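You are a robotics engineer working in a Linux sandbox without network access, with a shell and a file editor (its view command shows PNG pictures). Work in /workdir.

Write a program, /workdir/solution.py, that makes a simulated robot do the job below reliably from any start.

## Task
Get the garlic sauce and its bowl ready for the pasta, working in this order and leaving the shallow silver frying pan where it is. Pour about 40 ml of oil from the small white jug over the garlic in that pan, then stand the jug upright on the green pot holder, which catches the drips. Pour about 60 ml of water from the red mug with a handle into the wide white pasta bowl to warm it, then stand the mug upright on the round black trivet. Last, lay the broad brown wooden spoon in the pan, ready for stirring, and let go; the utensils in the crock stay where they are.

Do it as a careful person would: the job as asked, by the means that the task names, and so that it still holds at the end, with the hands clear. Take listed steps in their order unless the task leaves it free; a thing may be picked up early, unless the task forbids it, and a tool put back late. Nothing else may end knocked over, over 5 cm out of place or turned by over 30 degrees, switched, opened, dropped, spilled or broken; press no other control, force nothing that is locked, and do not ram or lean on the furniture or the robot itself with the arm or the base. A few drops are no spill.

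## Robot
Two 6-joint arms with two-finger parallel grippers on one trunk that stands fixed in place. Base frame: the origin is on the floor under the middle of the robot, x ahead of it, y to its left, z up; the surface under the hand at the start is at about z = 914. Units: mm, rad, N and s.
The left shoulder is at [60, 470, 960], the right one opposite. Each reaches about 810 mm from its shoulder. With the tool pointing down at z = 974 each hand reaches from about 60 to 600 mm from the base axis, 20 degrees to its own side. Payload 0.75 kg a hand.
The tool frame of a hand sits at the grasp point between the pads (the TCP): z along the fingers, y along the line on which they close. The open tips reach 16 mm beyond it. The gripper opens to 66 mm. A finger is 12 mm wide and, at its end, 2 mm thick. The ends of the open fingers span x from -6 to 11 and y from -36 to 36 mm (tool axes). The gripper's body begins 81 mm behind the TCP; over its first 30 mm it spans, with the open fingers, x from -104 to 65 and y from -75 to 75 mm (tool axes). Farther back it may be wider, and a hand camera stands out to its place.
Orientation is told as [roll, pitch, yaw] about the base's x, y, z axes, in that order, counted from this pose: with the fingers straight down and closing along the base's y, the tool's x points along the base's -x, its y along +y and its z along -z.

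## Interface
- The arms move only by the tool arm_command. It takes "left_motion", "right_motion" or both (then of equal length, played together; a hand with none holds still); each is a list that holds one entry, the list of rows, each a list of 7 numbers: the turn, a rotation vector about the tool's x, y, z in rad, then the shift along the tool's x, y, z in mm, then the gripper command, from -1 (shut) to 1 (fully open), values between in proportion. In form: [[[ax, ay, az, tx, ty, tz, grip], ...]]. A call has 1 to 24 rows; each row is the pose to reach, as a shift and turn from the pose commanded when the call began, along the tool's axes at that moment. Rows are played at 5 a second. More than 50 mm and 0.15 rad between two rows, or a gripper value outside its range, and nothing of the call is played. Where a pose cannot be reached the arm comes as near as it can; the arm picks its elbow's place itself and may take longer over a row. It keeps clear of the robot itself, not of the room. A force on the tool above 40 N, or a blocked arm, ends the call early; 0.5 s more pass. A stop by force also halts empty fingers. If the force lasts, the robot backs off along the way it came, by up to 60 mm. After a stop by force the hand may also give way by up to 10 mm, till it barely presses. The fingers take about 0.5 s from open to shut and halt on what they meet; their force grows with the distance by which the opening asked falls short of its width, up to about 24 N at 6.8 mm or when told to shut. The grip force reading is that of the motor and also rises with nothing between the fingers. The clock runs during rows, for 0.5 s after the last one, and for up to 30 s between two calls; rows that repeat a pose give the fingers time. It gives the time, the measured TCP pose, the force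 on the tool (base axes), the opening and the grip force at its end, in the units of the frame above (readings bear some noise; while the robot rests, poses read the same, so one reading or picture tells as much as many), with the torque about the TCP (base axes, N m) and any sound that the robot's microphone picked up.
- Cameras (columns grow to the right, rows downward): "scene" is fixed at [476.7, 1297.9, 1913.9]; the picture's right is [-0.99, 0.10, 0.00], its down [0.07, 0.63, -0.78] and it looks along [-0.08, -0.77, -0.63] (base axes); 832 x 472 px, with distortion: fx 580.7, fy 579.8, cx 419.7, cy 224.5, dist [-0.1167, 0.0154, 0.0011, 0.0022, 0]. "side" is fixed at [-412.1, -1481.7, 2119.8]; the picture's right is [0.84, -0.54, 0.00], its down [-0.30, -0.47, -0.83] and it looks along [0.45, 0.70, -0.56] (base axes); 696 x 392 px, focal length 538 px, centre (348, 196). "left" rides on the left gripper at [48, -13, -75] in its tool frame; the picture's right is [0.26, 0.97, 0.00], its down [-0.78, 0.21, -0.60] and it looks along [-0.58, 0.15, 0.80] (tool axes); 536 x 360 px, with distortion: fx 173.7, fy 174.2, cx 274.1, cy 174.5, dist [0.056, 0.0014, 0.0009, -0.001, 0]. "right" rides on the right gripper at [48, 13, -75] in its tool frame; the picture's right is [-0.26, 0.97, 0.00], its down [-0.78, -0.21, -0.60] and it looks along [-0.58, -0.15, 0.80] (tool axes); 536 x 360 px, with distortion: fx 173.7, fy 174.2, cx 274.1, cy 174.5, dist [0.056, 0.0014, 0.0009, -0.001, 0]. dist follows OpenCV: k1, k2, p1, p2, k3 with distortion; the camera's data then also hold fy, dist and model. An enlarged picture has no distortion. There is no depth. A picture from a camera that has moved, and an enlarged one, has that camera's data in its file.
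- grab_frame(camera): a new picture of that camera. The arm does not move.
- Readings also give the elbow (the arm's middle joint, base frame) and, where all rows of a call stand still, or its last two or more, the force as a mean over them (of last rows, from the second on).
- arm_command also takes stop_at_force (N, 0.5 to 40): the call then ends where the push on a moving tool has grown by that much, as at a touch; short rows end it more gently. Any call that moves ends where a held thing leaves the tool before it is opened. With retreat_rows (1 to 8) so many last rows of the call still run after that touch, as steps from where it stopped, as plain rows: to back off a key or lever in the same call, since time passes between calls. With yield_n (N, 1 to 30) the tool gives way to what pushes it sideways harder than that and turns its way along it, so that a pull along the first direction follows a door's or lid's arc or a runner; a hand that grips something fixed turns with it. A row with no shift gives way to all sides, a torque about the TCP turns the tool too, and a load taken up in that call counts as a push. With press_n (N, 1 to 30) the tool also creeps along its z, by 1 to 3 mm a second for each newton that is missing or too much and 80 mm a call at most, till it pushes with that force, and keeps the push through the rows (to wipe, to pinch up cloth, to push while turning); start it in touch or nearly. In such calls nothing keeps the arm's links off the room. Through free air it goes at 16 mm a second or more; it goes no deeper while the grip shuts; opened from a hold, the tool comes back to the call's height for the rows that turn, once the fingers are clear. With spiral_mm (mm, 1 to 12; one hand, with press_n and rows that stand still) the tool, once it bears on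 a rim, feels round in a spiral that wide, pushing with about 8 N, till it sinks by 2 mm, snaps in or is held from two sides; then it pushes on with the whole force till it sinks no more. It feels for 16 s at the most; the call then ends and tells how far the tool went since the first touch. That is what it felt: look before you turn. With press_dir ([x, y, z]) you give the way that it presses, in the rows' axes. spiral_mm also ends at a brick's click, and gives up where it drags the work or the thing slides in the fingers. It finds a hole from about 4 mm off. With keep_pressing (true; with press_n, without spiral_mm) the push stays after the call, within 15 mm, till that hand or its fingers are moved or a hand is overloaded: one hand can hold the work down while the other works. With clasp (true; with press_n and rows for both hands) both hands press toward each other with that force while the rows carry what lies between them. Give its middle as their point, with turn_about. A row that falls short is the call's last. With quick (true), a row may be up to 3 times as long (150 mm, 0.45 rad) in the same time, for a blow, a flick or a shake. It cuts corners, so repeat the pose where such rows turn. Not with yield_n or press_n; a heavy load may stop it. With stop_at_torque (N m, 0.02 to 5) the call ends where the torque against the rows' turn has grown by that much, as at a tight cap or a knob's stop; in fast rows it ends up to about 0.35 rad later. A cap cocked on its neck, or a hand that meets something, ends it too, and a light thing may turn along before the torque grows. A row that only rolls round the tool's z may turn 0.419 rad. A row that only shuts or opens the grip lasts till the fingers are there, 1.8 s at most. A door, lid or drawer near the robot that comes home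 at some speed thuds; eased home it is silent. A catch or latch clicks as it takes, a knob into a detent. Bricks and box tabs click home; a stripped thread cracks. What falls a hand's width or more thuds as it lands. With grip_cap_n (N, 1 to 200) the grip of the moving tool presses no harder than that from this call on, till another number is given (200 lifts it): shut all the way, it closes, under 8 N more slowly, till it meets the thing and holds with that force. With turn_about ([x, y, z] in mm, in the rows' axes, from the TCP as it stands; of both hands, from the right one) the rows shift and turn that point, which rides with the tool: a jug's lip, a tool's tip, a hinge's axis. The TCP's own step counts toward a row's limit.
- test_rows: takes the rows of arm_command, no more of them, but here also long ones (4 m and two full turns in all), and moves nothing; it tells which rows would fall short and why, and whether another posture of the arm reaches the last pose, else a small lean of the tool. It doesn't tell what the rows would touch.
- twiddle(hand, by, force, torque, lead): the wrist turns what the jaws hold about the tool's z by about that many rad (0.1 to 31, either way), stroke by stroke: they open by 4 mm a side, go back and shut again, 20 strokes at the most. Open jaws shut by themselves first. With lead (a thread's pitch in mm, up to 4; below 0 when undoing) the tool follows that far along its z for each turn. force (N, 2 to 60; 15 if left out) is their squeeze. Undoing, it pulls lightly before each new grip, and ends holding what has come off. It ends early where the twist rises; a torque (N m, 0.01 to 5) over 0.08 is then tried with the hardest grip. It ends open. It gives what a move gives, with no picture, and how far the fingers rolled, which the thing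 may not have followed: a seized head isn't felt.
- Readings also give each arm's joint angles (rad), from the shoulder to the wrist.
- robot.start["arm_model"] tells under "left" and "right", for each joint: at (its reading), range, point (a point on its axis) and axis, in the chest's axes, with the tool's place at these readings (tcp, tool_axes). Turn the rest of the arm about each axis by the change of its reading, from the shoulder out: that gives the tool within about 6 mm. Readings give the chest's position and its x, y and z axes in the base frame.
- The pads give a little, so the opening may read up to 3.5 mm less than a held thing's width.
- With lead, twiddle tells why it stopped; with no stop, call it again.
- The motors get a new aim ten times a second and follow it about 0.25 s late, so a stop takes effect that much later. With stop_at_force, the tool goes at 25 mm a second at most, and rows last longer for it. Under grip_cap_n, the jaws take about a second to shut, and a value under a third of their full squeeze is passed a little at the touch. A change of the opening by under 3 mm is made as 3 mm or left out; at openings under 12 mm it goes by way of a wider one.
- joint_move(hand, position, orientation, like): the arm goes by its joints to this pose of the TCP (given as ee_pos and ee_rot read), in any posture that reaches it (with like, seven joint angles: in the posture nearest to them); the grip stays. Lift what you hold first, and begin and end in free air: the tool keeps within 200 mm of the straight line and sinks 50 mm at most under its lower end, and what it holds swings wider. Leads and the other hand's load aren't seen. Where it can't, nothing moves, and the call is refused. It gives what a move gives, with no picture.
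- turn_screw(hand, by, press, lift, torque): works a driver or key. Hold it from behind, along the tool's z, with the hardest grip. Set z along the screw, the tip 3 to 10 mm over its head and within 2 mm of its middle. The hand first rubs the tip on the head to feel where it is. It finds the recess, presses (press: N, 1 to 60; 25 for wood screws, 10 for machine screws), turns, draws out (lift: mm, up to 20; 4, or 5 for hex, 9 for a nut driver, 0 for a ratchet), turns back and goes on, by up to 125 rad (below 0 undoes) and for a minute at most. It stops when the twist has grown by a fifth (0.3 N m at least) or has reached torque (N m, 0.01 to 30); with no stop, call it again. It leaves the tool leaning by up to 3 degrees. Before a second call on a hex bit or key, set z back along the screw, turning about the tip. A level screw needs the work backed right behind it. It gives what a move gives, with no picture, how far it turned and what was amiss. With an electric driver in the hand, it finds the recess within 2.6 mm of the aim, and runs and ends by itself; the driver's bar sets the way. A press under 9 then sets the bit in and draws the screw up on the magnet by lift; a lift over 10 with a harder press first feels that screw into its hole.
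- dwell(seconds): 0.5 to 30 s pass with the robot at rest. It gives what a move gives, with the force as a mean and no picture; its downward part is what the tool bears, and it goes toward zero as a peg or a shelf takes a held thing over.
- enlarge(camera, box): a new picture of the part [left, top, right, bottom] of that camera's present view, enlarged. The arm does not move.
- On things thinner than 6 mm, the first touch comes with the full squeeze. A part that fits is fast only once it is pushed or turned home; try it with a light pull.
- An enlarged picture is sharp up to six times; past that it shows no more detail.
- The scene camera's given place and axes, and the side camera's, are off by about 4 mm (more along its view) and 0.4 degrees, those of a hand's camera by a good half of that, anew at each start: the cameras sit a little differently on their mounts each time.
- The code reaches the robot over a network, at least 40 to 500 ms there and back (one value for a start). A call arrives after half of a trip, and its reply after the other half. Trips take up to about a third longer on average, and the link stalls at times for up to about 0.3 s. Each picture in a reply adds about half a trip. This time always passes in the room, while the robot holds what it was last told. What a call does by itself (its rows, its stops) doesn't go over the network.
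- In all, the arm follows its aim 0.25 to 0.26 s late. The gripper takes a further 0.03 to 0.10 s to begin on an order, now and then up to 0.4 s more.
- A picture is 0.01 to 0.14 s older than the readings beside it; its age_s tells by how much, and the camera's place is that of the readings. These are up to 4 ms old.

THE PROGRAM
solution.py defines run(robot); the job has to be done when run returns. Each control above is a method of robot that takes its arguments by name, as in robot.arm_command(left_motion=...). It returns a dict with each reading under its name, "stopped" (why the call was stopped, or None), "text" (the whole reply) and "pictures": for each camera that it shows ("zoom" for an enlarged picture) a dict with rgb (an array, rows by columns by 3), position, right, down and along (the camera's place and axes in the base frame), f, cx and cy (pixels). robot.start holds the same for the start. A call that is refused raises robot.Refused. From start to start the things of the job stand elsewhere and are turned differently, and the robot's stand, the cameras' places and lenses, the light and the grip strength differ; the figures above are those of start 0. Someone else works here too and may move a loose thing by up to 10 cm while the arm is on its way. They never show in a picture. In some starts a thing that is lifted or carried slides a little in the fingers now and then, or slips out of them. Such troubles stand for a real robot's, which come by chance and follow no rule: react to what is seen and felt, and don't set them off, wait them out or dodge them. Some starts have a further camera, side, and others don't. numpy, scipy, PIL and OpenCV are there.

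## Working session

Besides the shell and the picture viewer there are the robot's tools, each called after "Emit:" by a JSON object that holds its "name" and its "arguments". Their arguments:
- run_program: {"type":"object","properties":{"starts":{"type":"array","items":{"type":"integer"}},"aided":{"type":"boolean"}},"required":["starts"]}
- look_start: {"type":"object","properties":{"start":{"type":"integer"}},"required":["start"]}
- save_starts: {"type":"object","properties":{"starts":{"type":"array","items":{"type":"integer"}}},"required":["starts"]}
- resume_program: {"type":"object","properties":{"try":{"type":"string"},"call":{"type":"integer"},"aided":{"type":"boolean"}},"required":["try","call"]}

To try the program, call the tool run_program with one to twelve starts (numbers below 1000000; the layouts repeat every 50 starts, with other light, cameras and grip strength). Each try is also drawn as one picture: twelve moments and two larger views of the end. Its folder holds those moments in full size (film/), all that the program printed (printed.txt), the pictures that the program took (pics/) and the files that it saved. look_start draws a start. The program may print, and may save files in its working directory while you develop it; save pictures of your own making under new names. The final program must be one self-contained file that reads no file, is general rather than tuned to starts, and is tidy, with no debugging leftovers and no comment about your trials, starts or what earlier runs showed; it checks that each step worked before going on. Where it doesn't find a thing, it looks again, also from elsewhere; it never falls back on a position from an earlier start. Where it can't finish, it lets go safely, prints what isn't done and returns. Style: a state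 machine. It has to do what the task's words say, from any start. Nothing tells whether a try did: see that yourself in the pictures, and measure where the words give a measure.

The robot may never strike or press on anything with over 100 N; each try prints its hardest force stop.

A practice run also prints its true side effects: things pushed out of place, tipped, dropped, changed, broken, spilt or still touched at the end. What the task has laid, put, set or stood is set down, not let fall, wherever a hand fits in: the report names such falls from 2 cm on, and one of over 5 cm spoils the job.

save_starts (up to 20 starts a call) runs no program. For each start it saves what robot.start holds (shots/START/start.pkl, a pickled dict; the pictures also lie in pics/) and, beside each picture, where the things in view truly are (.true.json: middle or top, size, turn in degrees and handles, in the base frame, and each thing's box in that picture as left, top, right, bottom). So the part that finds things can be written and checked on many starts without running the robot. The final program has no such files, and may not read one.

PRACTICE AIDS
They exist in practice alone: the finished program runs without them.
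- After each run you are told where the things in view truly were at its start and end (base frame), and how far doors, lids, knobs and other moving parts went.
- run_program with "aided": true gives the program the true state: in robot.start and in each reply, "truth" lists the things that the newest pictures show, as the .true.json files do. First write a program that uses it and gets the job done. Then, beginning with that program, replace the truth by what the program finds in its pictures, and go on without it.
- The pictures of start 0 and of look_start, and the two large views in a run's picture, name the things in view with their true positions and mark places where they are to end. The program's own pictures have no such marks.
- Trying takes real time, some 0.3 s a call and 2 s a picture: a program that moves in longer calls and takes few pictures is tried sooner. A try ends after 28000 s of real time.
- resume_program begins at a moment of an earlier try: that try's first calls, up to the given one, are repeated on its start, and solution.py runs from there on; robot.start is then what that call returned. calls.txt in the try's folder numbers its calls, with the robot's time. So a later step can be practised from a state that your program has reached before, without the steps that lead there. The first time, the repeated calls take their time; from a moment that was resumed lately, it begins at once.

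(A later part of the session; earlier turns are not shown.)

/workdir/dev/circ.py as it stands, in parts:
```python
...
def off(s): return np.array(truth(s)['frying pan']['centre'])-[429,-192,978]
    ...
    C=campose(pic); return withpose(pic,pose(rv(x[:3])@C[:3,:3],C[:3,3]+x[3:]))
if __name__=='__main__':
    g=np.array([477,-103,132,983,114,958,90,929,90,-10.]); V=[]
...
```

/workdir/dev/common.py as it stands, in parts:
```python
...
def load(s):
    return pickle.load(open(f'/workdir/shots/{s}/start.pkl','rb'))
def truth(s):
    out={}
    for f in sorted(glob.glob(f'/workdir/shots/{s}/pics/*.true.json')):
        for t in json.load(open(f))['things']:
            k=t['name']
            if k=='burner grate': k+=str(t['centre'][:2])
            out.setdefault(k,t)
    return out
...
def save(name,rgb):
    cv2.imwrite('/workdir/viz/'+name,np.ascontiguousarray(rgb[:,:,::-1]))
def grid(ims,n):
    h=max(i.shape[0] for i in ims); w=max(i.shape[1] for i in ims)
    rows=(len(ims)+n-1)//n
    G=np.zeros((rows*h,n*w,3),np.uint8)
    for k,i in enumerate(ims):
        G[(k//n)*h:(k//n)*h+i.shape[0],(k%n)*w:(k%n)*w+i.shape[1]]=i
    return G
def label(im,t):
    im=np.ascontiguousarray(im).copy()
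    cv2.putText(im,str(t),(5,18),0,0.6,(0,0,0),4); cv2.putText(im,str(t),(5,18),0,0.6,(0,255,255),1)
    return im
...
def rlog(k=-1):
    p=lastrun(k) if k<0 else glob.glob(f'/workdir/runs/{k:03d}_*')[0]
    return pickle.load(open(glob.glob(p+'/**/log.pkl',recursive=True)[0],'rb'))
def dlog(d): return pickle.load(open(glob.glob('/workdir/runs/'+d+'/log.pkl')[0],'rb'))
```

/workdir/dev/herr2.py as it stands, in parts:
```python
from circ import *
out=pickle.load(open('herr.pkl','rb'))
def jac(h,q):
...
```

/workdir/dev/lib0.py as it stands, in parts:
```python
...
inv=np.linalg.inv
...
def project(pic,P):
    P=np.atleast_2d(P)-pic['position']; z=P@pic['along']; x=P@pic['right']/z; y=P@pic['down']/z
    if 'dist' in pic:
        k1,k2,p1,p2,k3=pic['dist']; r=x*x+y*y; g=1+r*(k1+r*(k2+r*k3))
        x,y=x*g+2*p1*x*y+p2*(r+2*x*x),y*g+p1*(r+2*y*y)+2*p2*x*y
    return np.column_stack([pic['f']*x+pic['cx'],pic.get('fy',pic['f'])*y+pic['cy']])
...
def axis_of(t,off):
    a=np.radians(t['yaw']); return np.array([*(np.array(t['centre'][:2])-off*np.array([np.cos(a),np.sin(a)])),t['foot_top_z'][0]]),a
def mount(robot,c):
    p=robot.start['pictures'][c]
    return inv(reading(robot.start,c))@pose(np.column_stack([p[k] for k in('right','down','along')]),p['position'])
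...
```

View /workdir/start0/pics/000_scene.png

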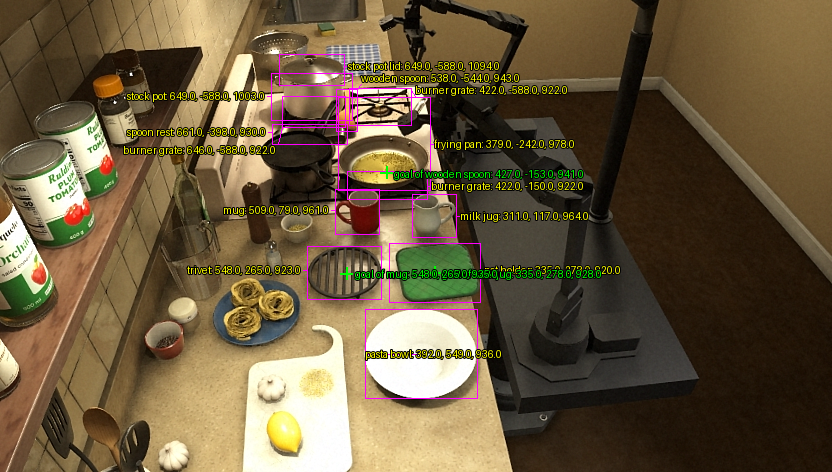

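```bash
cd /workdir/dev; cat > t1.py <<'E'
from circ import *
G=[]
for s in (1,2,3,4,5,6,7,8,9,10,11,12):
    G.append(label(cv2.resize(load(s)['pictures']['scene']['rgb'],(624,354),interpolation=cv2.INTER_AREA),s))
save('a.png',grid(G,3))
for s in range(40):
    T=truth(s); J,a=axis_of(T['milk jug'],17); M,b=axis_of(T['mug'],19); o=off(s); P=load(s)['pictures']
    print(s,'off',o[:2],'jug',J[:2].round(0),round(np.degrees(a)),'mug',M[:2].round(0),round(np.degrees(b)),'hold',T['pot holder']['centre'][:2],'triv',T['trivet']['centre'][:2],'bowl',T['pasta bowl']['centre'][:2],'cam',P['scene']['position'].round(-1),round(P['scene']['f']),'side' in P and P['side']['position'].round(-1))
E
python3 t1.py
```

```text
0 off [-50. -50.] jug [328. 118.] -176 mug [490.  79.] -1 hold [335.0, 278.0] triv [548.0, 265.0] bowl [392.0, 549.0] cam [ 480. 1300. 1910.] 581 [ -410. -1480.  2120.]
1 off [-50.   0.] jug [315. 150.] -6 mug [496. 145.] 156 hold [360.0, 330.0] triv [560.0, 330.0] bowl [360.0, 678.0] cam [ 450. 1250. 2200.] 514 [ -80. -790. 1860.]
2 off [150. -50.] jug [565. 122.] 178 mug [692. 116.] 13 hold [560.0, 280.0] triv [760.0, 280.0] bowl [559.0, 560.0] cam [ 400. 1340. 1890.] 561 [ -30. -750. 1850.]
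3 off [0. 0.] jug [373. 161.] -165 mug [554. 181.] -178 hold [410.0, 330.0] triv [610.0, 330.0] bowl [408.0, 608.0] cam [ 370.  740. 2080.] 405 [ 840. 1300. 1900.]
4 off [ 0. 50.] jug [428. 190.] 6 mug [584. 234.] -4 hold [410.0, 380.0] triv [610.0, 380.0] bowl [417.0, 736.0] cam [ 560.  900. 2070.] 426 [ 270. -630. 2070.]
5 off [0. 0.] jug [420. 164.] 160 mug [530. 171.] -90 hold [410.0, 330.0] triv [610.0, 330.0] bowl [416.0, 565.0] cam [ 210. -710. 2010.] 473 [ -40.  880. 2270.]
6 off [0. 0.] jug [363. 160.] 169 mug [515. 139.] 92 hold [410.0, 330.0] triv [610.0, 330.0] bowl [396.0, 633.0] cam [ 170. -630. 2080.] 493 [ 890.  600. 2080.]
7 off [0. 0.] jug [378. 171.] -6 mug [593. 180.] -169 hold [380.0, 323.0] triv [610.0, 330.0] bowl [442.0, 632.0] cam [ 410. 1300. 2060.] 538 [  60. -830. 1850.]
8 off [ 0. 50.] jug [340. 199.] 0 mug [583. 185.] 171 hold [390.0, 384.0] triv [610.0, 380.0] bowl [433.0, 637.0] cam [ 270.  820. 2040.] 405 [ 670. 1350. 1950.]
9 off [-50.  50.] jug [337. 212.] -22 mug [535. 223.] -3 hold [360.0, 380.0] triv [560.0, 380.0] bowl [367.0, 651.0] cam [ 630.  980. 1880.] 468 [-810. 1060. 2330.]
10 off [-50.   0.] jug [394. 141.] 14 mug [533. 183.] -94 hold [354.0, 317.0] triv [560.0, 330.0] bowl [364.0, 609.0] cam [ 640.  920. 1900.] 472 [ 870. 1640. 2140.]
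11 off [ 0. 50.] jug [376. 226.] -107 mug [602. 205.] -178 hold [410.0, 380.0] triv [610.0, 380.0] bowl [421.0, 667.0] cam [ 670. 1430. 1890.] 604 [  180. -1160.  1980.]
12 off [50. 50.] jug [419. 193.] 164 mug [592. 190.] 100 hold [460.0, 380.0] triv [660.0, 380.0] bowl [498.0, 722.0] cam [ 730. 1090. 1810.] 452 [ 180. -880. 1740.]
13 off [ 0. 50.] jug [400. 199.] -90 mug [530. 221.] -90 hold [385.0, 401.0] triv [610.0, 380.0] bowl [395.0, 678.0] cam [ 860.  950. 1830.] 526 [  270. -1600.  2050.]
14 off [0. 0.] jug [400. 149.] -90 mug [565. 157.] 7 hold [410.0, 330.0] triv [610.0, 330.0] bowl [427.0, 592.0] cam [ 570.  840. 1990.] 430 [  180. -1260.  1900.]
15 off [0. 0.] jug [396. 175.] -173 mug [540. 149.] 165 hold [410.0, 330.0] triv [610.0, 330.0] bowl [419.0, 638.0] cam [ 450.  800. 2070.] 404 [ 120. -610. 2070.]
16 off [-50. -50.] jug [356.  92.] 157 mug [467. 125.] -84 hold [360.0, 280.0] triv [560.0, 280.0] bowl [390.0, 601.0] cam [ 460.  840. 2010.] 415 [ -10. -700. 2010.]
17 off [-50.   0.] jug [333. 171.] -153 mug [448. 157.] -2 hold [360.0, 330.0] triv [560.0, 330.0] bowl [349.0, 568.0] cam [ 570. 1040. 1680.] 480 [-740.  770. 1850.]
18 off [0. 0.] jug [428. 172.] 170 mug [575. 166.] -152 hold [407.0, 372.0] triv [610.0, 330.0] bowl [409.0, 631.0] cam [ 400. 1040. 1790.] 429 [ 390. 1660. 2210.]
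19 off [0. 0.] jug [402. 171.] -155 mug [562. 161.] -28 hold [410.0, 330.0] triv [610.0, 330.0] bowl [434.0, 582.0] cam [ 320.  750. 2030.] 412 [ 250. -690. 2030.]
20 off [ 0. 50.] jug [420. 217.] 166 mug [552. 212.] -7 hold [410.0, 380.0] triv [610.0, 380.0] bowl [410.0, 697.0] cam [ 320. 1030. 1930.] 404 [ 200. -610. 2070.]
21 off [50. 50.] jug [406. 221.] -1 mug [580. 221.] -90 hold [460.0, 380.0] triv [660.0, 380.0] bowl [494.0, 621.0] cam [  -0. -810. 1730.] 592 [ 550. 1070. 1730.]
22 off [ 0. 50.] jug [348. 219.] -96 mug [574. 202.] 10 hold [410.0, 380.0] triv [610.0, 380.0] bowl [421.0, 635.0] cam [ 220.  970. 1900.] 416 [  170. -1210.  1900.]
23 off [0. 0.] jug [367. 167.] -151 mug [590. 157.] -167 hold [410.0, 330.0] triv [610.0, 330.0] bowl [417.0, 673.0] cam [ 340. -950. 1780.] 452 [ 480.  980. 1940.]
24 off [  50. -150.] jug [378.  24.] -92 mug [565.  18.] -1 hold [460.0, 180.0] triv [660.0, 180.0] bowl [468.0, 450.0] cam [ 980.  460. 2010.] 609 [ 410.  750. 1940.]
25 off [   0. -100.] jug [364.  48.] 16 mug [535.  77.] 1 hold [410.0, 230.0] triv [610.0, 230.0] bowl [413.0, 499.0] cam [ 820.  800. 1860.] 520 [  360. -1040.  1790.]
26 off [-50. -50.] jug [371. 117.] -87 mug [537. 122.] -162 hold [360.0, 280.0] triv [560.0, 280.0] bowl [380.0, 548.0] cam [ 800.  730. 1950.] 520 [ 280. -850. 1950.]
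27 off [0. 0.] jug [383. 152.] -12 mug [556. 180.] -97 hold [384.0, 326.0] triv [610.0, 330.0] bowl [420.0, 614.0] cam [ 920.  870. 1820.] 545 [ 210.  930. 1900.]
28 off [0. 0.] jug [414. 172.] 176 mug [562. 164.] -18 hold [410.0, 330.0] triv [610.0, 330.0] bowl [415.0, 610.0] cam [ 220.  950. 1860.] 420 [ 880.  780. 1930.]
29 off [0. 0.] jug [433. 141.] 92 mug [567. 167.] 15 hold [393.0, 355.0] triv [610.0, 330.0] bowl [435.0, 628.0] cam [ 740.  670. 2100.] 480 [ 110. -560. 2100.]
30 off [ 100. -100.] jug [477.  77.] 178 mug [653.  80.] -80 hold [510.0, 230.0] triv [710.0, 230.0] bowl [538.0, 500.0] cam [ 290.  890. 1800.] 430 [ 940.  630. 1990.]
31 off [-50.  50.] jug [327. 204.] 31 mug [504. 223.] -32 hold [360.0, 380.0] triv [560.0, 380.0] bowl [345.0, 715.0] cam [ 440. 1690. 2320.] 609 [ 780. 1000. 1860.]
32 off [0. 0.] jug [375. 144.] 37 mug [581. 153.] 158 hold [410.0, 330.0] triv [610.0, 330.0] bowl [414.0, 608.0] cam [ 450. 1190. 2190.] 516 [  70. -730. 1960.]
33 off [-50. -50.] jug [317.  95.] 12 mug [518. 107.] -20 hold [360.0, 280.0] triv [560.0, 280.0] bowl [382.0, 562.0] cam [   0.  710. 2010.] 437 [ 760. 1210. 1990.]
34 off [50. 50.] jug [390. 212.] 17 mug [673. 202.] 174 hold [460.0, 380.0] triv [660.0, 380.0] bowl [475.0, 640.0] cam [ 790.  750. 2060.] 494 [  20. -740. 1860.]
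35 off [-50.   0.] jug [327. 147.] 36 mug [514. 169.] -166 hold [360.0, 330.0] triv [560.0, 330.0] bowl [366.0, 608.0] cam [ 810.  740. 1960.] 523 [ 180.  850. 1960.]
36 off [0. 0.] jug [372. 132.] 174 mug [530. 171.] -90 hold [410.0, 330.0] triv [610.0, 330.0] bowl [424.0, 637.0] cam [ 790. 1010. 1740.] 498 [ 150. -600. 2090.]
37 off [ 0. 50.] jug [330. 204.] 15 mug [509. 219.] -33 hold [410.0, 380.0] triv [610.0, 380.0] bowl [413.0, 645.0] cam [  90. 1610. 2310.] 609 [ 210. 1020. 1850.]
38 off [0. 0.] jug [373. 136.] 172 mug [578. 144.] 137 hold [410.0, 330.0] triv [610.0, 330.0] bowl [421.0, 582.0] cam [  60. 1070. 2210.] 539 [ 780.  780. 1980.]
39 off [50.  0.] jug [446. 135.] 9 mug [613. 180.] -102 hold [460.0, 330.0] triv [660.0, 330.0] bowl [497.0, 656.0] cam [ 140. -760. 1940.] 520 [ 140.  840. 1990.]
```

View /workdir/viz/a.png

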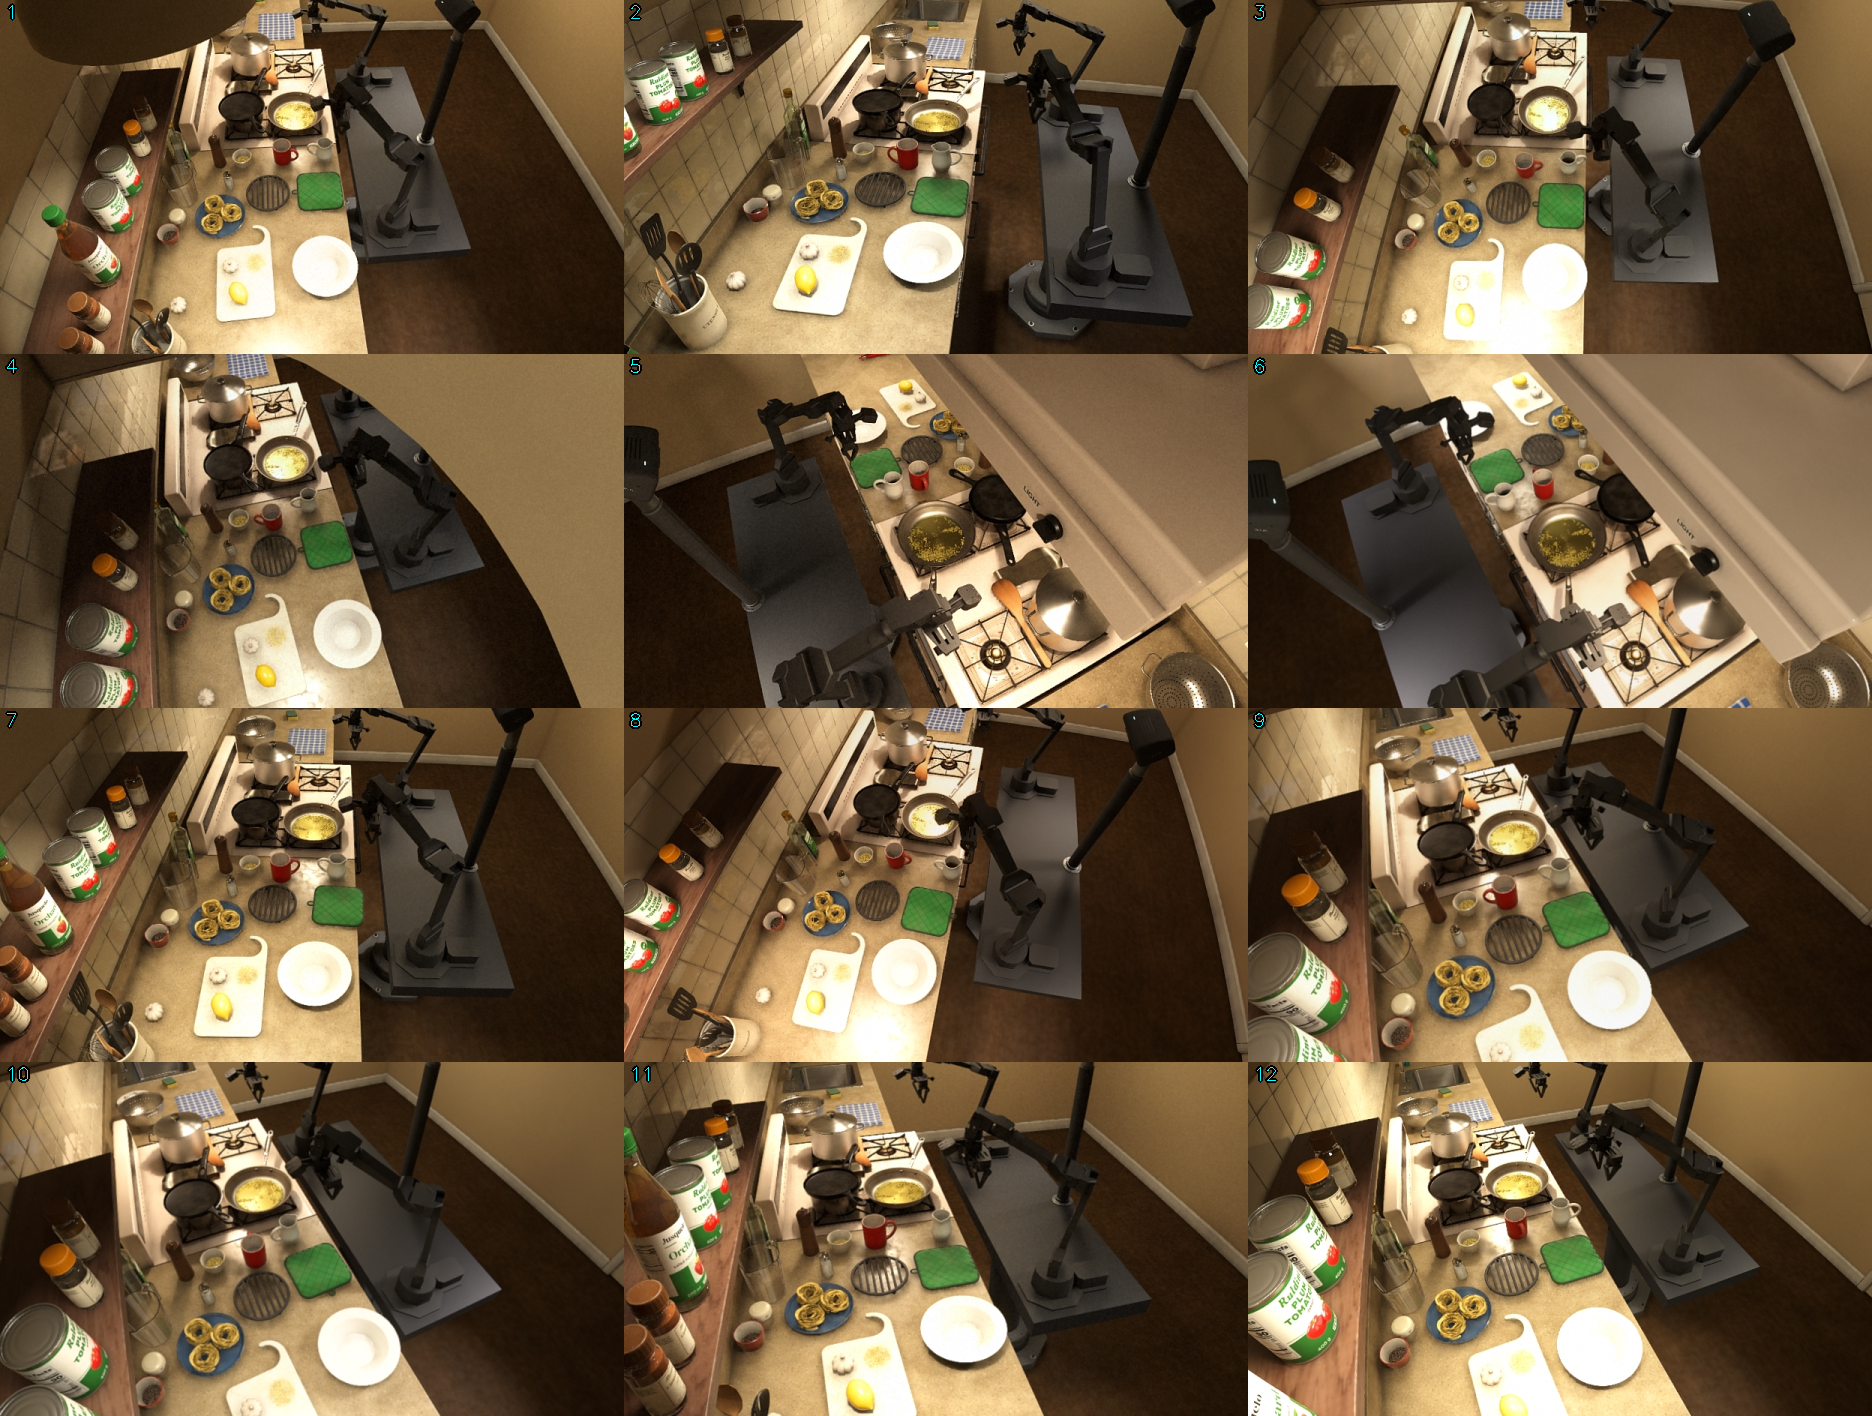

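```bash
cd /workdir/dev; cat > t1.py <<'E'
from circ import *
G=[]
for d in ('007_start1','007_start17'):
    L=dlog(d); print([ (i,l['tag']) for i,l in enumerate(L)])
L=dlog('007_start1')
def br(im): return (255*(im/255.)**.6).astype(np.uint8)
G=[label(br(l['pic']['rgb']),l['tag']) for l in L if '[' in l['tag'] or '(' in l['tag']][:9]
save('a.png',grid(G,3))
E
python3 t1.py
```

```text
[(0, 'jug rim90 shut'), (1, 'jug rim90 lift'), (2, 'jug rim90 (0, -52, 0)'), (3, 'jug rim90 back'), (4, 'jug rim45 shut'), (5, 'jug rim45 lift'), (6, 'jug rim45 (0, -52, 0)'), (7, 'jug rim45 back'), (8, 'mug rim 0.3 shut'), (9, 'mug rim 0.3 lift'), (10, 'mug rim 0.3 (np.float64(-47.0), np.float64(11.0), np.float64(-0.0))'), (11, 'mug rim 0.3 (np.float64(11.0), np.float64(47.0), np.float64(-0.0))'), (12, 'mug rim 0.3 back'), (13, 'mug rim 0.7 shut'), (14, 'mug rim 0.7 lift'), (15, 'mug rim 0.7 (np.float64(-47.0), np.float64(11.0), np.float64(-0.0))'), (16, 'mug rim 0.7 (np.float64(11.0), np.float64(47.0), np.float64(-0.0))'), (17, 'mug rim 0.7 back')]
[(0, 'jug rim90 shut'), (1, 'jug rim90 lift'), (2, 'jug rim90 (0, -52, 0)'), (3, 'jug rim90 back'), (4, 'jug rim45 shut'), (5, 'jug rim45 lift'), (6, 'jug rim45 back'), (7, 'mug rim 0.3 shut'), (8, 'mug rim 0.3 lift'), (9, 'mug rim 0.3 (np.float64(-38.0), np.float64(29.0), np.float64(-0.0))'), (10, 'mug rim 0.3 (np.float64(-29.0), np.float64(-38.0), np.float64(0.0))'), (11, 'mug rim 0.3 back'), (12, 'mug rim 0.7 shut'), (13, 'mug rim 0.7 lift'), (14, 'mug rim 0.7 (np.float64(-38.0), np.float64(29.0), np.float64(-0.0))'), (15, 'mug rim 0.7 (np.float64(-29.0), np.float64(-38.0), np.float64(0.0))'), (16, 'mug rim 0.7 back')]
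```

View /workdir/viz/a.png

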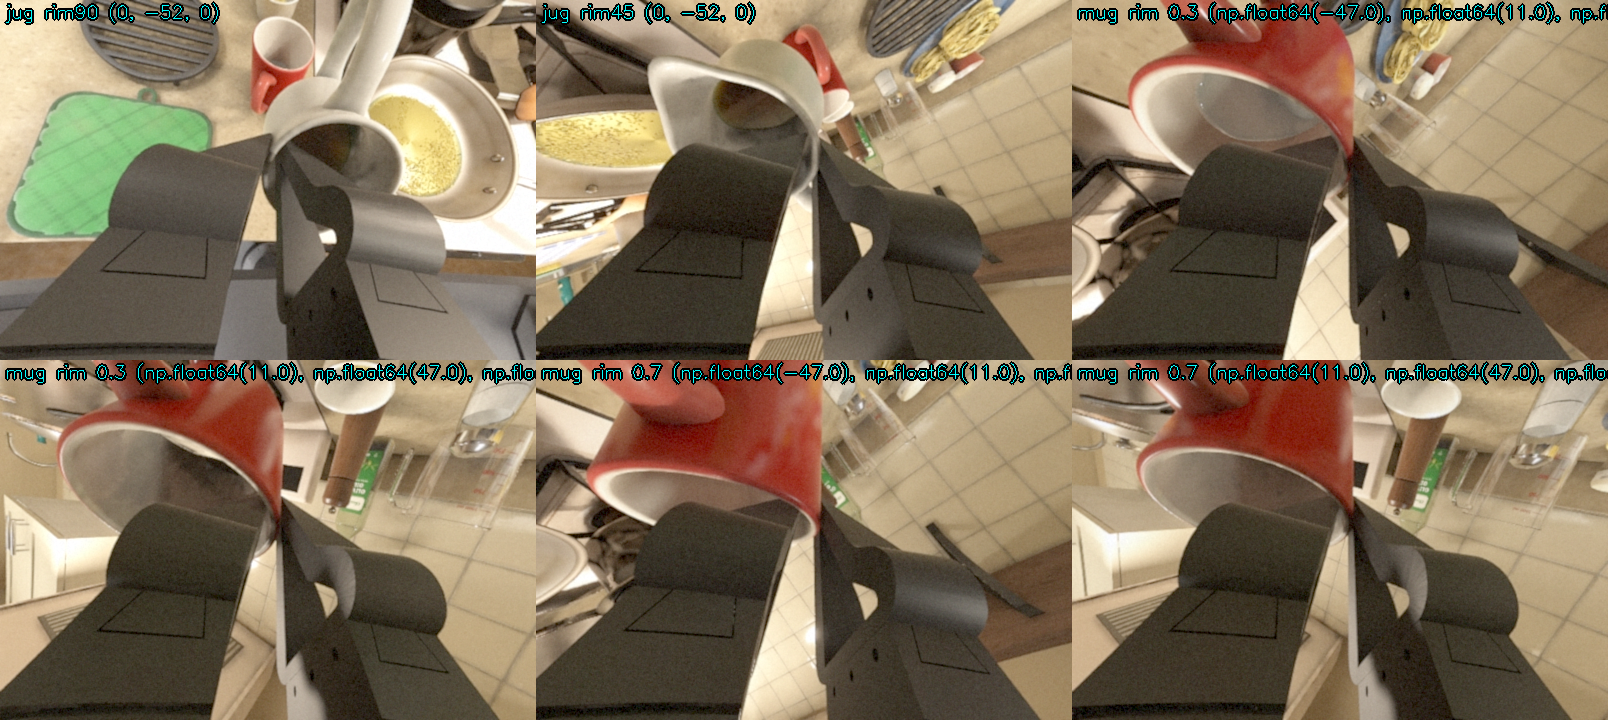

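```bash
cd /workdir/dev; cat > manh.py <<'E'
from circ import *
def rays(pic,uv):
    x=(np.asarray(uv,float)-[pic['cx'],pic['cy']])/[pic['f'],pic.get('fy',pic['f'])]
    if 'dist' in pic:
        x=cv2.undistortPointsIter(x.reshape(-1,1,2),np.eye(3),np.array(pic['dist'],float),None,None,(cv2.TERM_CRITERIA_COUNT,20,0)).reshape(-1,2)
    d=x[:,:1]*pic['right']+x[:,1:]*pic['down']+pic['along']; return d/np.linalg.norm(d,axis=1)[:,None]
def segments(pic):
    H,W=pic['rgb'].shape[:2]; k=2
    U,V=np.meshgrid((np.arange(W*k)/k-pic['cx'])/pic['f'],(np.arange(H*k)/k-pic['cy'])/pic['f'])
    uv=project(pic,pic['position']+U.reshape(-1,1)*pic['right']+V.reshape(-1,1)*pic['down']+pic['along']).astype(np.float32).reshape(H*k,W*k,2)
    g=cv2.remap((255*(pic['rgb'].mean(2)/255)**.6).astype(np.float32),uv[...,0],uv[...,1],cv2.INTER_CUBIC,borderMode=cv2.BORDER_REPLICATE)
    ins=(uv[...,0]>1)&(uv[...,0]<W-2)&(uv[...,1]>1)&(uv[...,1]<H-2)
    g=np.clip(g,0,255).astype(np.uint8)
    L=cv2.createLineSegmentDetector(cv2.LSD_REFINE_STD,.6,.7,1.0).detect(g)[0].reshape(-1,2,2)
    m=np.clip(L.mean(1).astype(int),0,[W*k-1,H*k-1]); ln=np.linalg.norm(L[:,0]-L[:,1],axis=1)/k
    ok=ins[m[:,1],m[:,0]]&(ln>9); L=L[ok]; ln=ln[ok]
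    x=(L/k-[pic['cx'],pic['cy']])/pic['f']; d=x[...,:1]*pic['right']+x[...,1:]*pic['down']+pic['along']; d/=np.linalg.norm(d,axis=2)[...,None]
    return d,ln,L,g
def manh(pic,sd=.07,gm=None):
    d,ln,L,g=segments(pic)
    if gm is not None:
        uv=project(pic,pic['position']+d.mean(1)).astype(int); uv=np.clip(uv,0,[535,359]); ok=~gm[uv[:,1],uv[:,0]]; d,ln,L=d[ok],ln[ok],L[ok]
    n=np.cross(d[:,0],d[:,1]); n/=np.linalg.norm(n,axis=1)[:,None]; m=d.sum(1); m/=np.linalg.norm(m,axis=1)[:,None]
    sig=np.hypot(.003,1.2/ln**1.5)
    def res(x):
        R=Rot.from_rotvec(x).as_matrix().reshape(-1,3,3); a=np.einsum('kij,nj->kni',R,n); b=np.einsum('kij,nj->kni',R,m)
        e=a/np.sqrt(np.maximum(1-b*b,.04)); return np.take_along_axis(e,np.abs(e).argmin(2)[...,None],2)[...,0],np.abs(e).argmin(2)
    rng=np.random.default_rng(0); X=rng.normal(size=(1500,3))*sd; 
    for w in (.025,.012,.006,.003):
        e,_=res(X); S=(np.sqrt(ln)*np.exp(-.5*e**2/(sig**2+w*w))).sum(1)-(X**2).sum(1)/sd**2*1.5
        E=X[np.argsort(-S)[:12]]; X=np.vstack([E,np.repeat(E,25,0)+rng.normal(size=(300,3))*w*.7])
    r=least_squares(lambda x:np.r_[res(x)[0][0]/sig,x/sd],E[0],loss='arctan',f_scale=1.5,x_scale=.01)
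    e,ax=res(r.x); inl=np.abs(e[0]/sig)<2.5
    cov=inv(r.jac.T@r.jac+np.eye(3)/sd**2)
    im=cv2.cvtColor(g,cv2.COLOR_GRAY2RGB)
    for l,a,i in zip(L.astype(int),ax[0],inl): cv2.line(im,tuple(l[0]),tuple(l[1]),[(255,0,0),(0,255,0),(0,100,255)][a] if i else (255,255,0),2 if i else 1)
    return r.x,np.sqrt(np.diag(cov)),inl.sum(),im
if __name__=='__main__':
    import time
    out=pickle.load(open('herr.pkl','rb')); G=[]
    gm=np.zeros((360,536),np.uint8); cv2.fillPoly(gm,[np.array([(0,360),(0,150),(160,110),(380,110),(536,260),(536,360)])],1); gm=gm>0
    for s,q,A,B,sd,k,p in out:
        t=time.time(); x,sx,n,im=manh(p,gm=None); xt=Rot.from_matrix(B[:3,:3]@A[:3,:3].T).as_rotvec()
        print(s,np.degrees(xt).round(1),'sd %.1f'%sd,k,'|',np.degrees(x).round(1),np.degrees(sx).round(2),n,'diff',np.degrees(x-xt).round(1),'%.2f'%(time.time()-t)); G.append(cv2.resize(im,None,fx=.5,fy=.5,interpolation=cv2.INTER_AREA))
    save('a.png',grid(G[::3][:9],3))
E
python3 manh.py
```

```text
3 [ 1.  -1.3  0.9] sd 0.6 39 | [-0.4 -1.2  1.1] [0.1  0.14 0.08] 105 diff [-1.4  0.1  0.1] 0.30
3 [-1.4  3.6 -0.1] sd 0.4 67 | [-0.8 -1.7  0.2] [0.07 0.07 0.05] 138 diff [ 0.6 -5.3  0.4] 0.25
3 [-2.6  4.  -0.1] sd 0.4 43 | [-0.2 -1.7  0.6] [0.09 0.13 0.08] 90 diff [ 2.4 -5.6  0.8] 0.20
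3 [-0.4 -1.2  1. ] sd 0.5 56 | [ 0.8 -2.1  0.8] [0.12 0.2  0.12] 71 diff [ 1.2 -0.9 -0.3] 0.22
3 [ 0.5 -1.9  1.1] sd 0.3 65 | [1.1 2.2 1.4] [0.13 0.06 0.11] 129 diff [0.6 4.1 0.3] 0.24
3 [ 0.5 -2.1  0.4] sd 0.2 116 | [ 0.  -1.8  0.2] [0.05 0.15 0.12] 181 diff [-0.4  0.3 -0.2] 0.28
3 [ 0.8 -0.4  1.2] sd 0.2 85 | [ 0.3 -0.9  1.1] [0.13 0.18 0.07] 93 diff [-0.4 -0.6 -0. ] 0.25
3 [ 0.1 -1.2  0.8] sd 0.2 71 | [ 0.3 -3.   0.5] [0.13 0.27 0.12] 112 diff [ 0.3 -1.8 -0.3] 0.23
3 [ 0.3 -0.1  0.4] sd 0.3 68 | [-0.5 -0.9  0.4] [0.11 0.12 0.05] 124 diff [-0.8 -0.8 -0. ] 0.26
3 [ 0.3 -0.9  1.4] sd 0.2 87 | [ 0.1 -1.   1.1] [0.11 0.15 0.06] 132 diff [-0.2 -0.1 -0.3] 0.27
3 [ 1.4 -2.6  0.4] sd 0.7 28 | [-0.3 -0.8  1.3] [0.13 0.16 0.08] 71 diff [-1.6  1.8  0.9] 0.19
3 [ 0.9 -1.   1.1] sd 0.2 81 | [ 0.6 -1.   0.9] [0.11 0.12 0.07] 134 diff [-0.3  0.1 -0.2] 0.26
3 [ 1.  -2.2 -0.5] sd 0.5 32 | [-0.4 -1.   0.5] [0.14 0.14 0.06] 97 diff [-1.4  1.2  1.1] 0.20
3 [-0.8 -1.4 -0.5] sd 0.2 99 | [-0.7  0.1 -1.7] [0.13 0.16 0.15] 108 diff [ 0.2  1.5 -1.2] 0.27
17 [ 5.4 -4.  -0.4] sd 0.3 93 | [ 4.8 -3.6 -0. ] [0.07 0.12 0.04] 126 diff [-0.6  0.4  0.4] 0.26
17 [ 5.4 -4.3 -1.6] sd 0.3 67 | [ 5.3 -5.5 -1.7] [0.13 0.13 0.05] 130 diff [-0.1 -1.2 -0. ] 0.29
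17 [ 5.1 -4.2 -1.3] sd 0.2 87 | [ 4.9 -4.5 -0.9] [0.1  0.14 0.08] 106 diff [-0.1 -0.3  0.4] 0.24
17 [ 5.3 -2.1  0.2] sd 0.4 60 | [ 6.8 -0.8  0.5] [0.08 0.2  0.1 ] 71 diff [1.5 1.3 0.3] 0.23
17 [ 6.9 -0.6 -0.3] sd 0.5 69 | [ 7.9 -1.5 -0.1] [0.12 0.16 0.1 ] 165 diff [ 1.  -0.9  0.2] 0.30
17 [ 8.4 -0.1 -3. ] sd 0.4 80 | [ 7.7 -1.6 -1.4] [0.07 0.14 0.09] 181 diff [-0.7 -1.5  1.6] 0.30
17 [ 7.2 -2.3 -2. ] sd 0.2 81 | [ 7.9 -3.2 -1.8] [0.06 0.14 0.07] 108 diff [ 0.7 -0.9  0.2] 0.26
17 [ 8.  -2.2 -2.1] sd 0.4 79 | [ 8.3 -1.6 -2. ] [0.12 0.11 0.11] 111 diff [0.3 0.6 0.1] 0.25
17 [ 6.7 -5.3 -2.6] sd 0.2 100 | [ 6.8 -4.8 -3. ] [0.12 0.12 0.04] 148 diff [ 0.1  0.6 -0.4] 0.27
17 [ 7.  -1.1 -0.7] sd 0.2 124 | [ 6.9 -2.  -0.7] [0.07 0.15 0.07] 152 diff [-0.1 -0.9 -0.1] 0.25
17 [ 6.7 -2.8 -0.3] sd 0.4 52 | [ 5.5 -4.9 -1.6] [0.11 0.13 0.08] 100 diff [-1.2 -2.2 -1.2] 0.21
17 [ 6.5 -3.9 -3. ] sd 0.3 76 | [ 7.4 -3.7 -2.7] [0.09 0.12 0.07] 145 diff [0.9 0.2 0.3] 0.29
17 [ 5.6 -5.7 -2.4] sd 0.2 71 | [ 4.4 -5.7 -2.1] [0.15 0.1  0.07] 115 diff [-1.2  0.   0.2] 0.28
17 [ 6.9 -1.9 -1.6] sd 0.4 80 | [ 7.5 -3.  -1.8] [0.08 0.22 0.12] 131 diff [ 0.7 -1.1 -0.2] 0.26
```

View /workdir/viz/a.png

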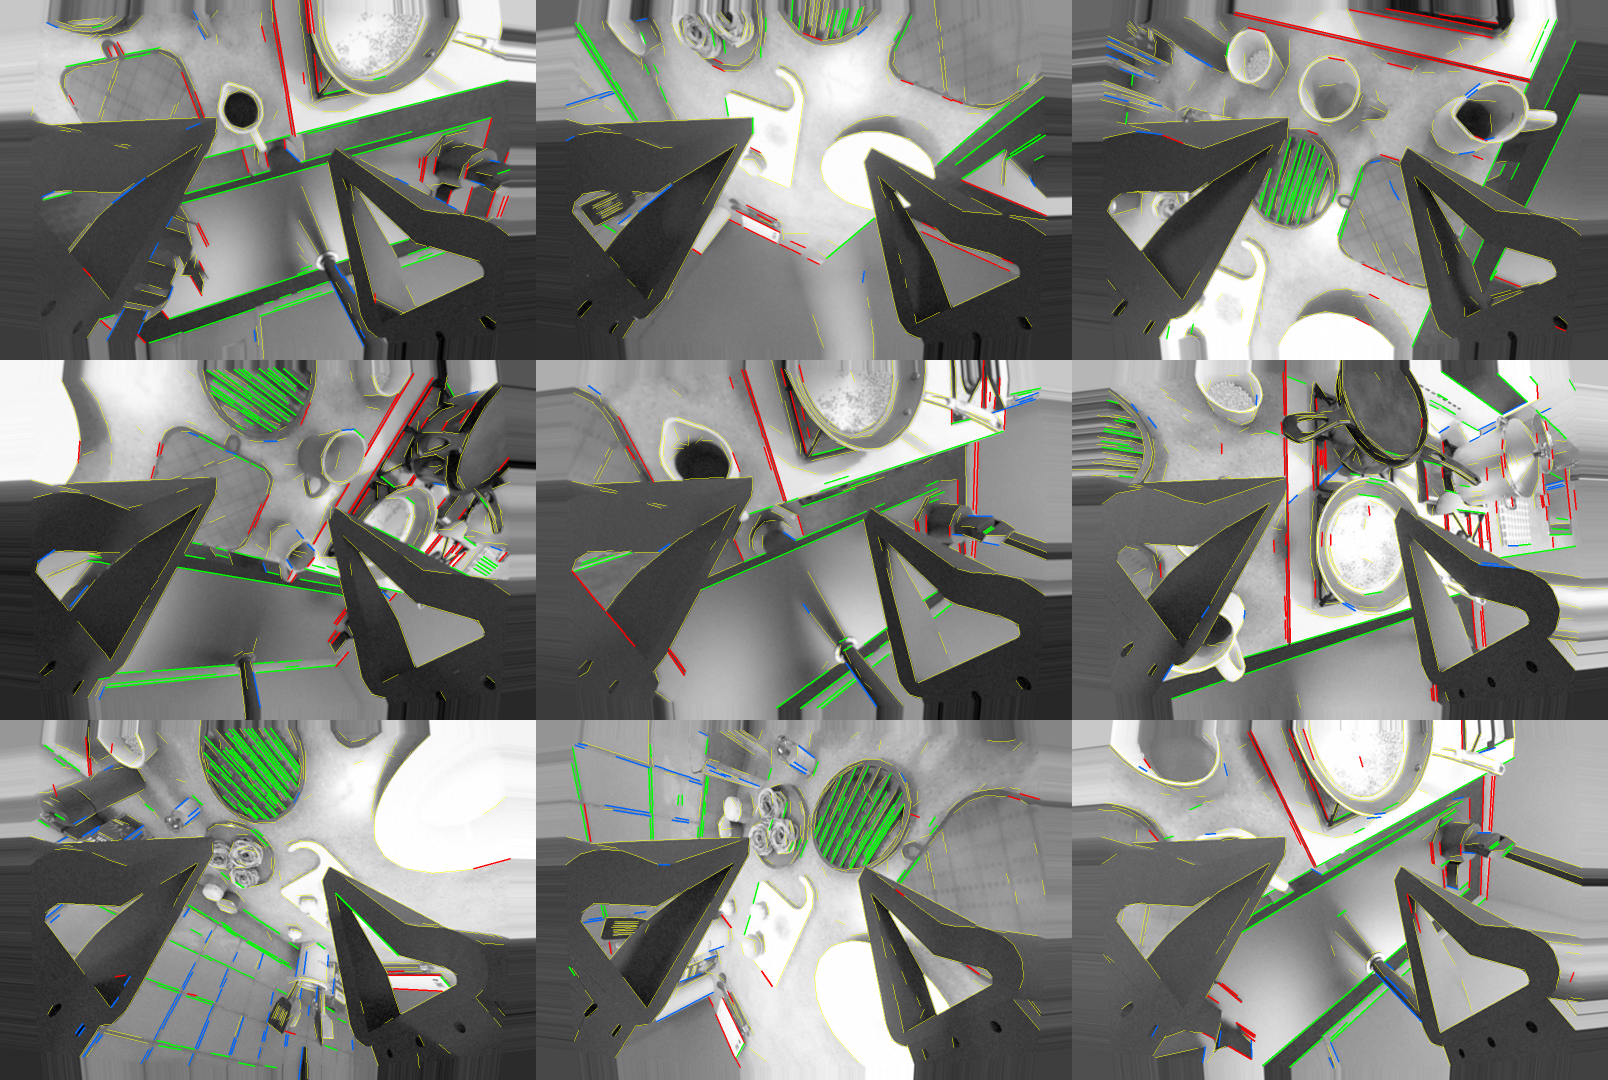

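```bash
cd /workdir/dev; cat > t1.py <<'E'
from circ import *
for k in (4,5):
    L=rlog(k); print(k,[(i,l['tag'],int(l['pic']['f'])) for i,l in enumerate(L)])
def br(im): return (255*(im/255.)**.7).astype(np.uint8)
L=rlog(4); M=rlog(5)
G=[label(br(l['pic']['rgb'])[:360,:536],l['tag']) for l in L+M if l['pic']['rgb'].shape[1]==536 and l['pic']['f']>200][:12]
save('a.png',grid(G,3))
E
python3 t1.py
```

```text
4 [(0, 'milk jug', 5264), (1, 'mug', 5147), (2, 'milk jug', 3554), (3, 'mug', 3690), (4, 'milk jug', 173), (5, 'milk jug', 403), (6, 'milk jug', 173), (7, 'milk jug', 547), (8, 'milk jug', 173), (9, 'milk jug', 459), (10, 'mug', 173), (11, 'mug', 422), (12, 'mug', 173), (13, 'mug', 534), (14, 'mug', 173), (15, 'mug', 450)]
5 [(0, 'jugtop', 411), (1, 'mugtop', 351), (2, 'jugobl', 444), (3, 'jugside', 463), (4, 'mugside', 460), (5, 'spoon', 288), (6, 'spoon', 233), (7, 'spoon', 492), (8, 'spoon', 480)]
```

View /workdir/viz/a.png

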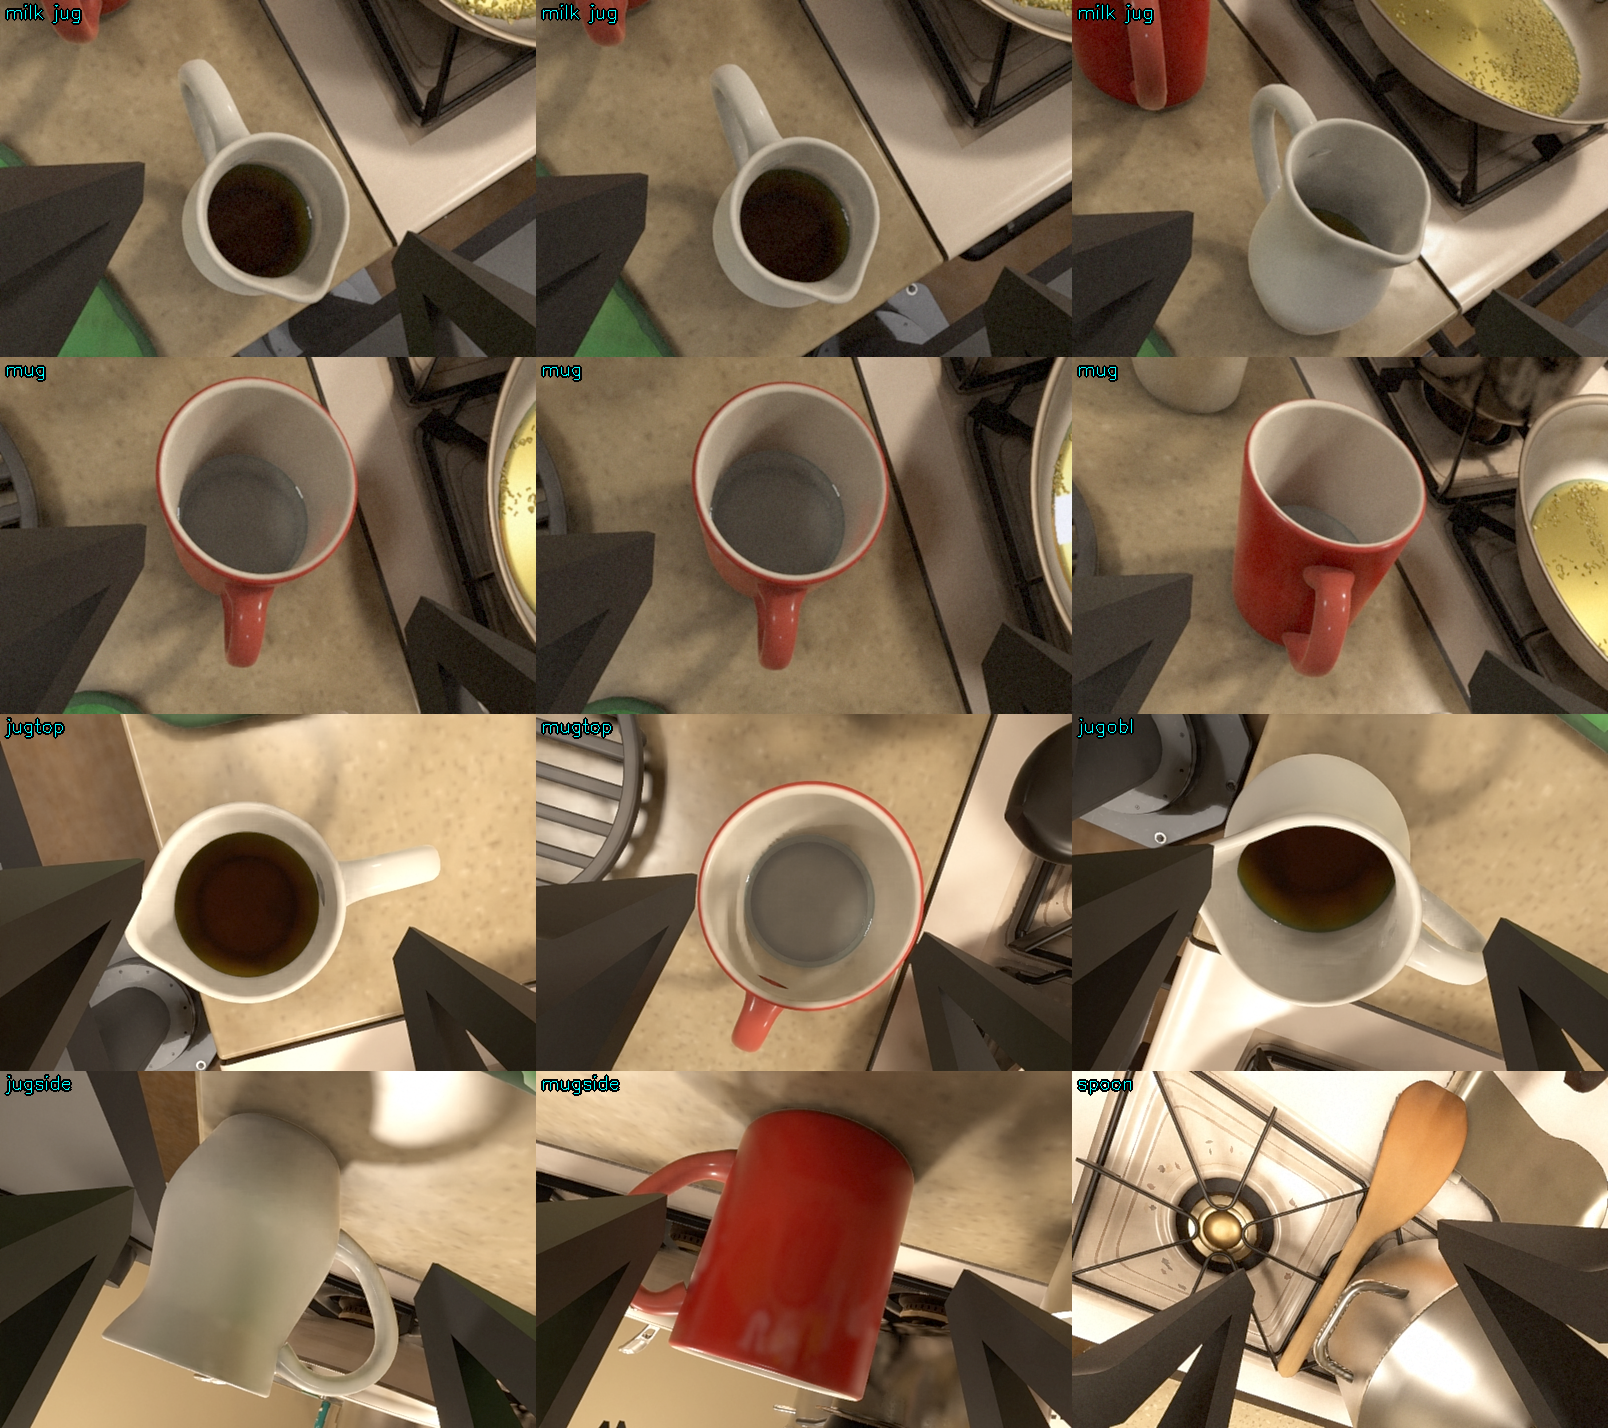

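```bash
cd /workdir/dev; cat > t1.py <<'E'
from circ import *
import types
for h in ('left','right'):
    A=[]
    for s in range(40):
        st=load(s); M=mount(types.SimpleNamespace(start=st),h); p=st['pictures'][h]
        A.append(np.r_[M[:3,3],M[:3,2],M[:3,0],p['f'],p['cx'],p['cy'],p['rgb'].shape[:2],p.get('dist',[0])[0]])
    A=np.array(A); print(h); print(A.min(0)); print(A.max(0))
print([ (s,load(s)['pictures']['scene']['rgb'].shape[:2],'side' in load(s)['pictures']) for s in range(0,40,4)], sum('side' in load(s)['pictures'] for s in range(40)))
G=[]
for d in ('007_start1','007_start17'):
    L=dlog(d); S=np.array([l['pic']['rgb'] for l in L]); G.append(np.percentile(S,90,axis=0).astype(np.uint8))
S=np.array([l['pic']['rgb'] for l in dlog('009_start3')[2:]]); G.append(np.percentile(S,90,axis=0).astype(np.uint8))
S=np.array([load(s)['pictures']['right']['rgb'] for s in range(40)]); G.append(np.percentile(S,60,axis=0).astype(np.uint8))
for g in G:
    g[:]=(255*(g/255.)**.7)
    for x in range(0,536,50): g[:,x]=(0,255,255) if x%100 else (255,0,255)
    for y in range(0,360,50): g[y]=(0,255,255) if y%100 else (255,0,255)
save('a.png',cv2.resize(grid(G,2),None,fx=1.4,fy=1.4))
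E
python3 t1.py
```

```text
left
[ 46.5  -13.62 -75.86  -0.58   0.15   0.8    0.25   0.97  -0.   173.7  274.1  174.5  360.   536.     0.06]
[ 48.7  -11.65 -74.98  -0.57   0.16   0.8    0.26   0.97   0.   173.7  274.1  174.5  360.   536.     0.06]
right
[ 45.74  10.55 -74.3   -0.58  -0.15   0.8   -0.26   0.97  -0.   173.7  274.1  174.5  360.   536.     0.06]
[ 50.1   14.59 -72.57  -0.57  -0.15   0.8   -0.25   0.97   0.   173.7  274.1  174.5  360.   536.     0.06]
[(0, (472, 832), True), (4, (472, 832), True), (8, (472, 832), True), (12, (472, 832), True), (16, (472, 832), True), (20, (472, 832), True), (24, (472, 832), True), (28, (472, 832), True), (32, (472, 832), True), (36, (472, 832), True)] 40
```

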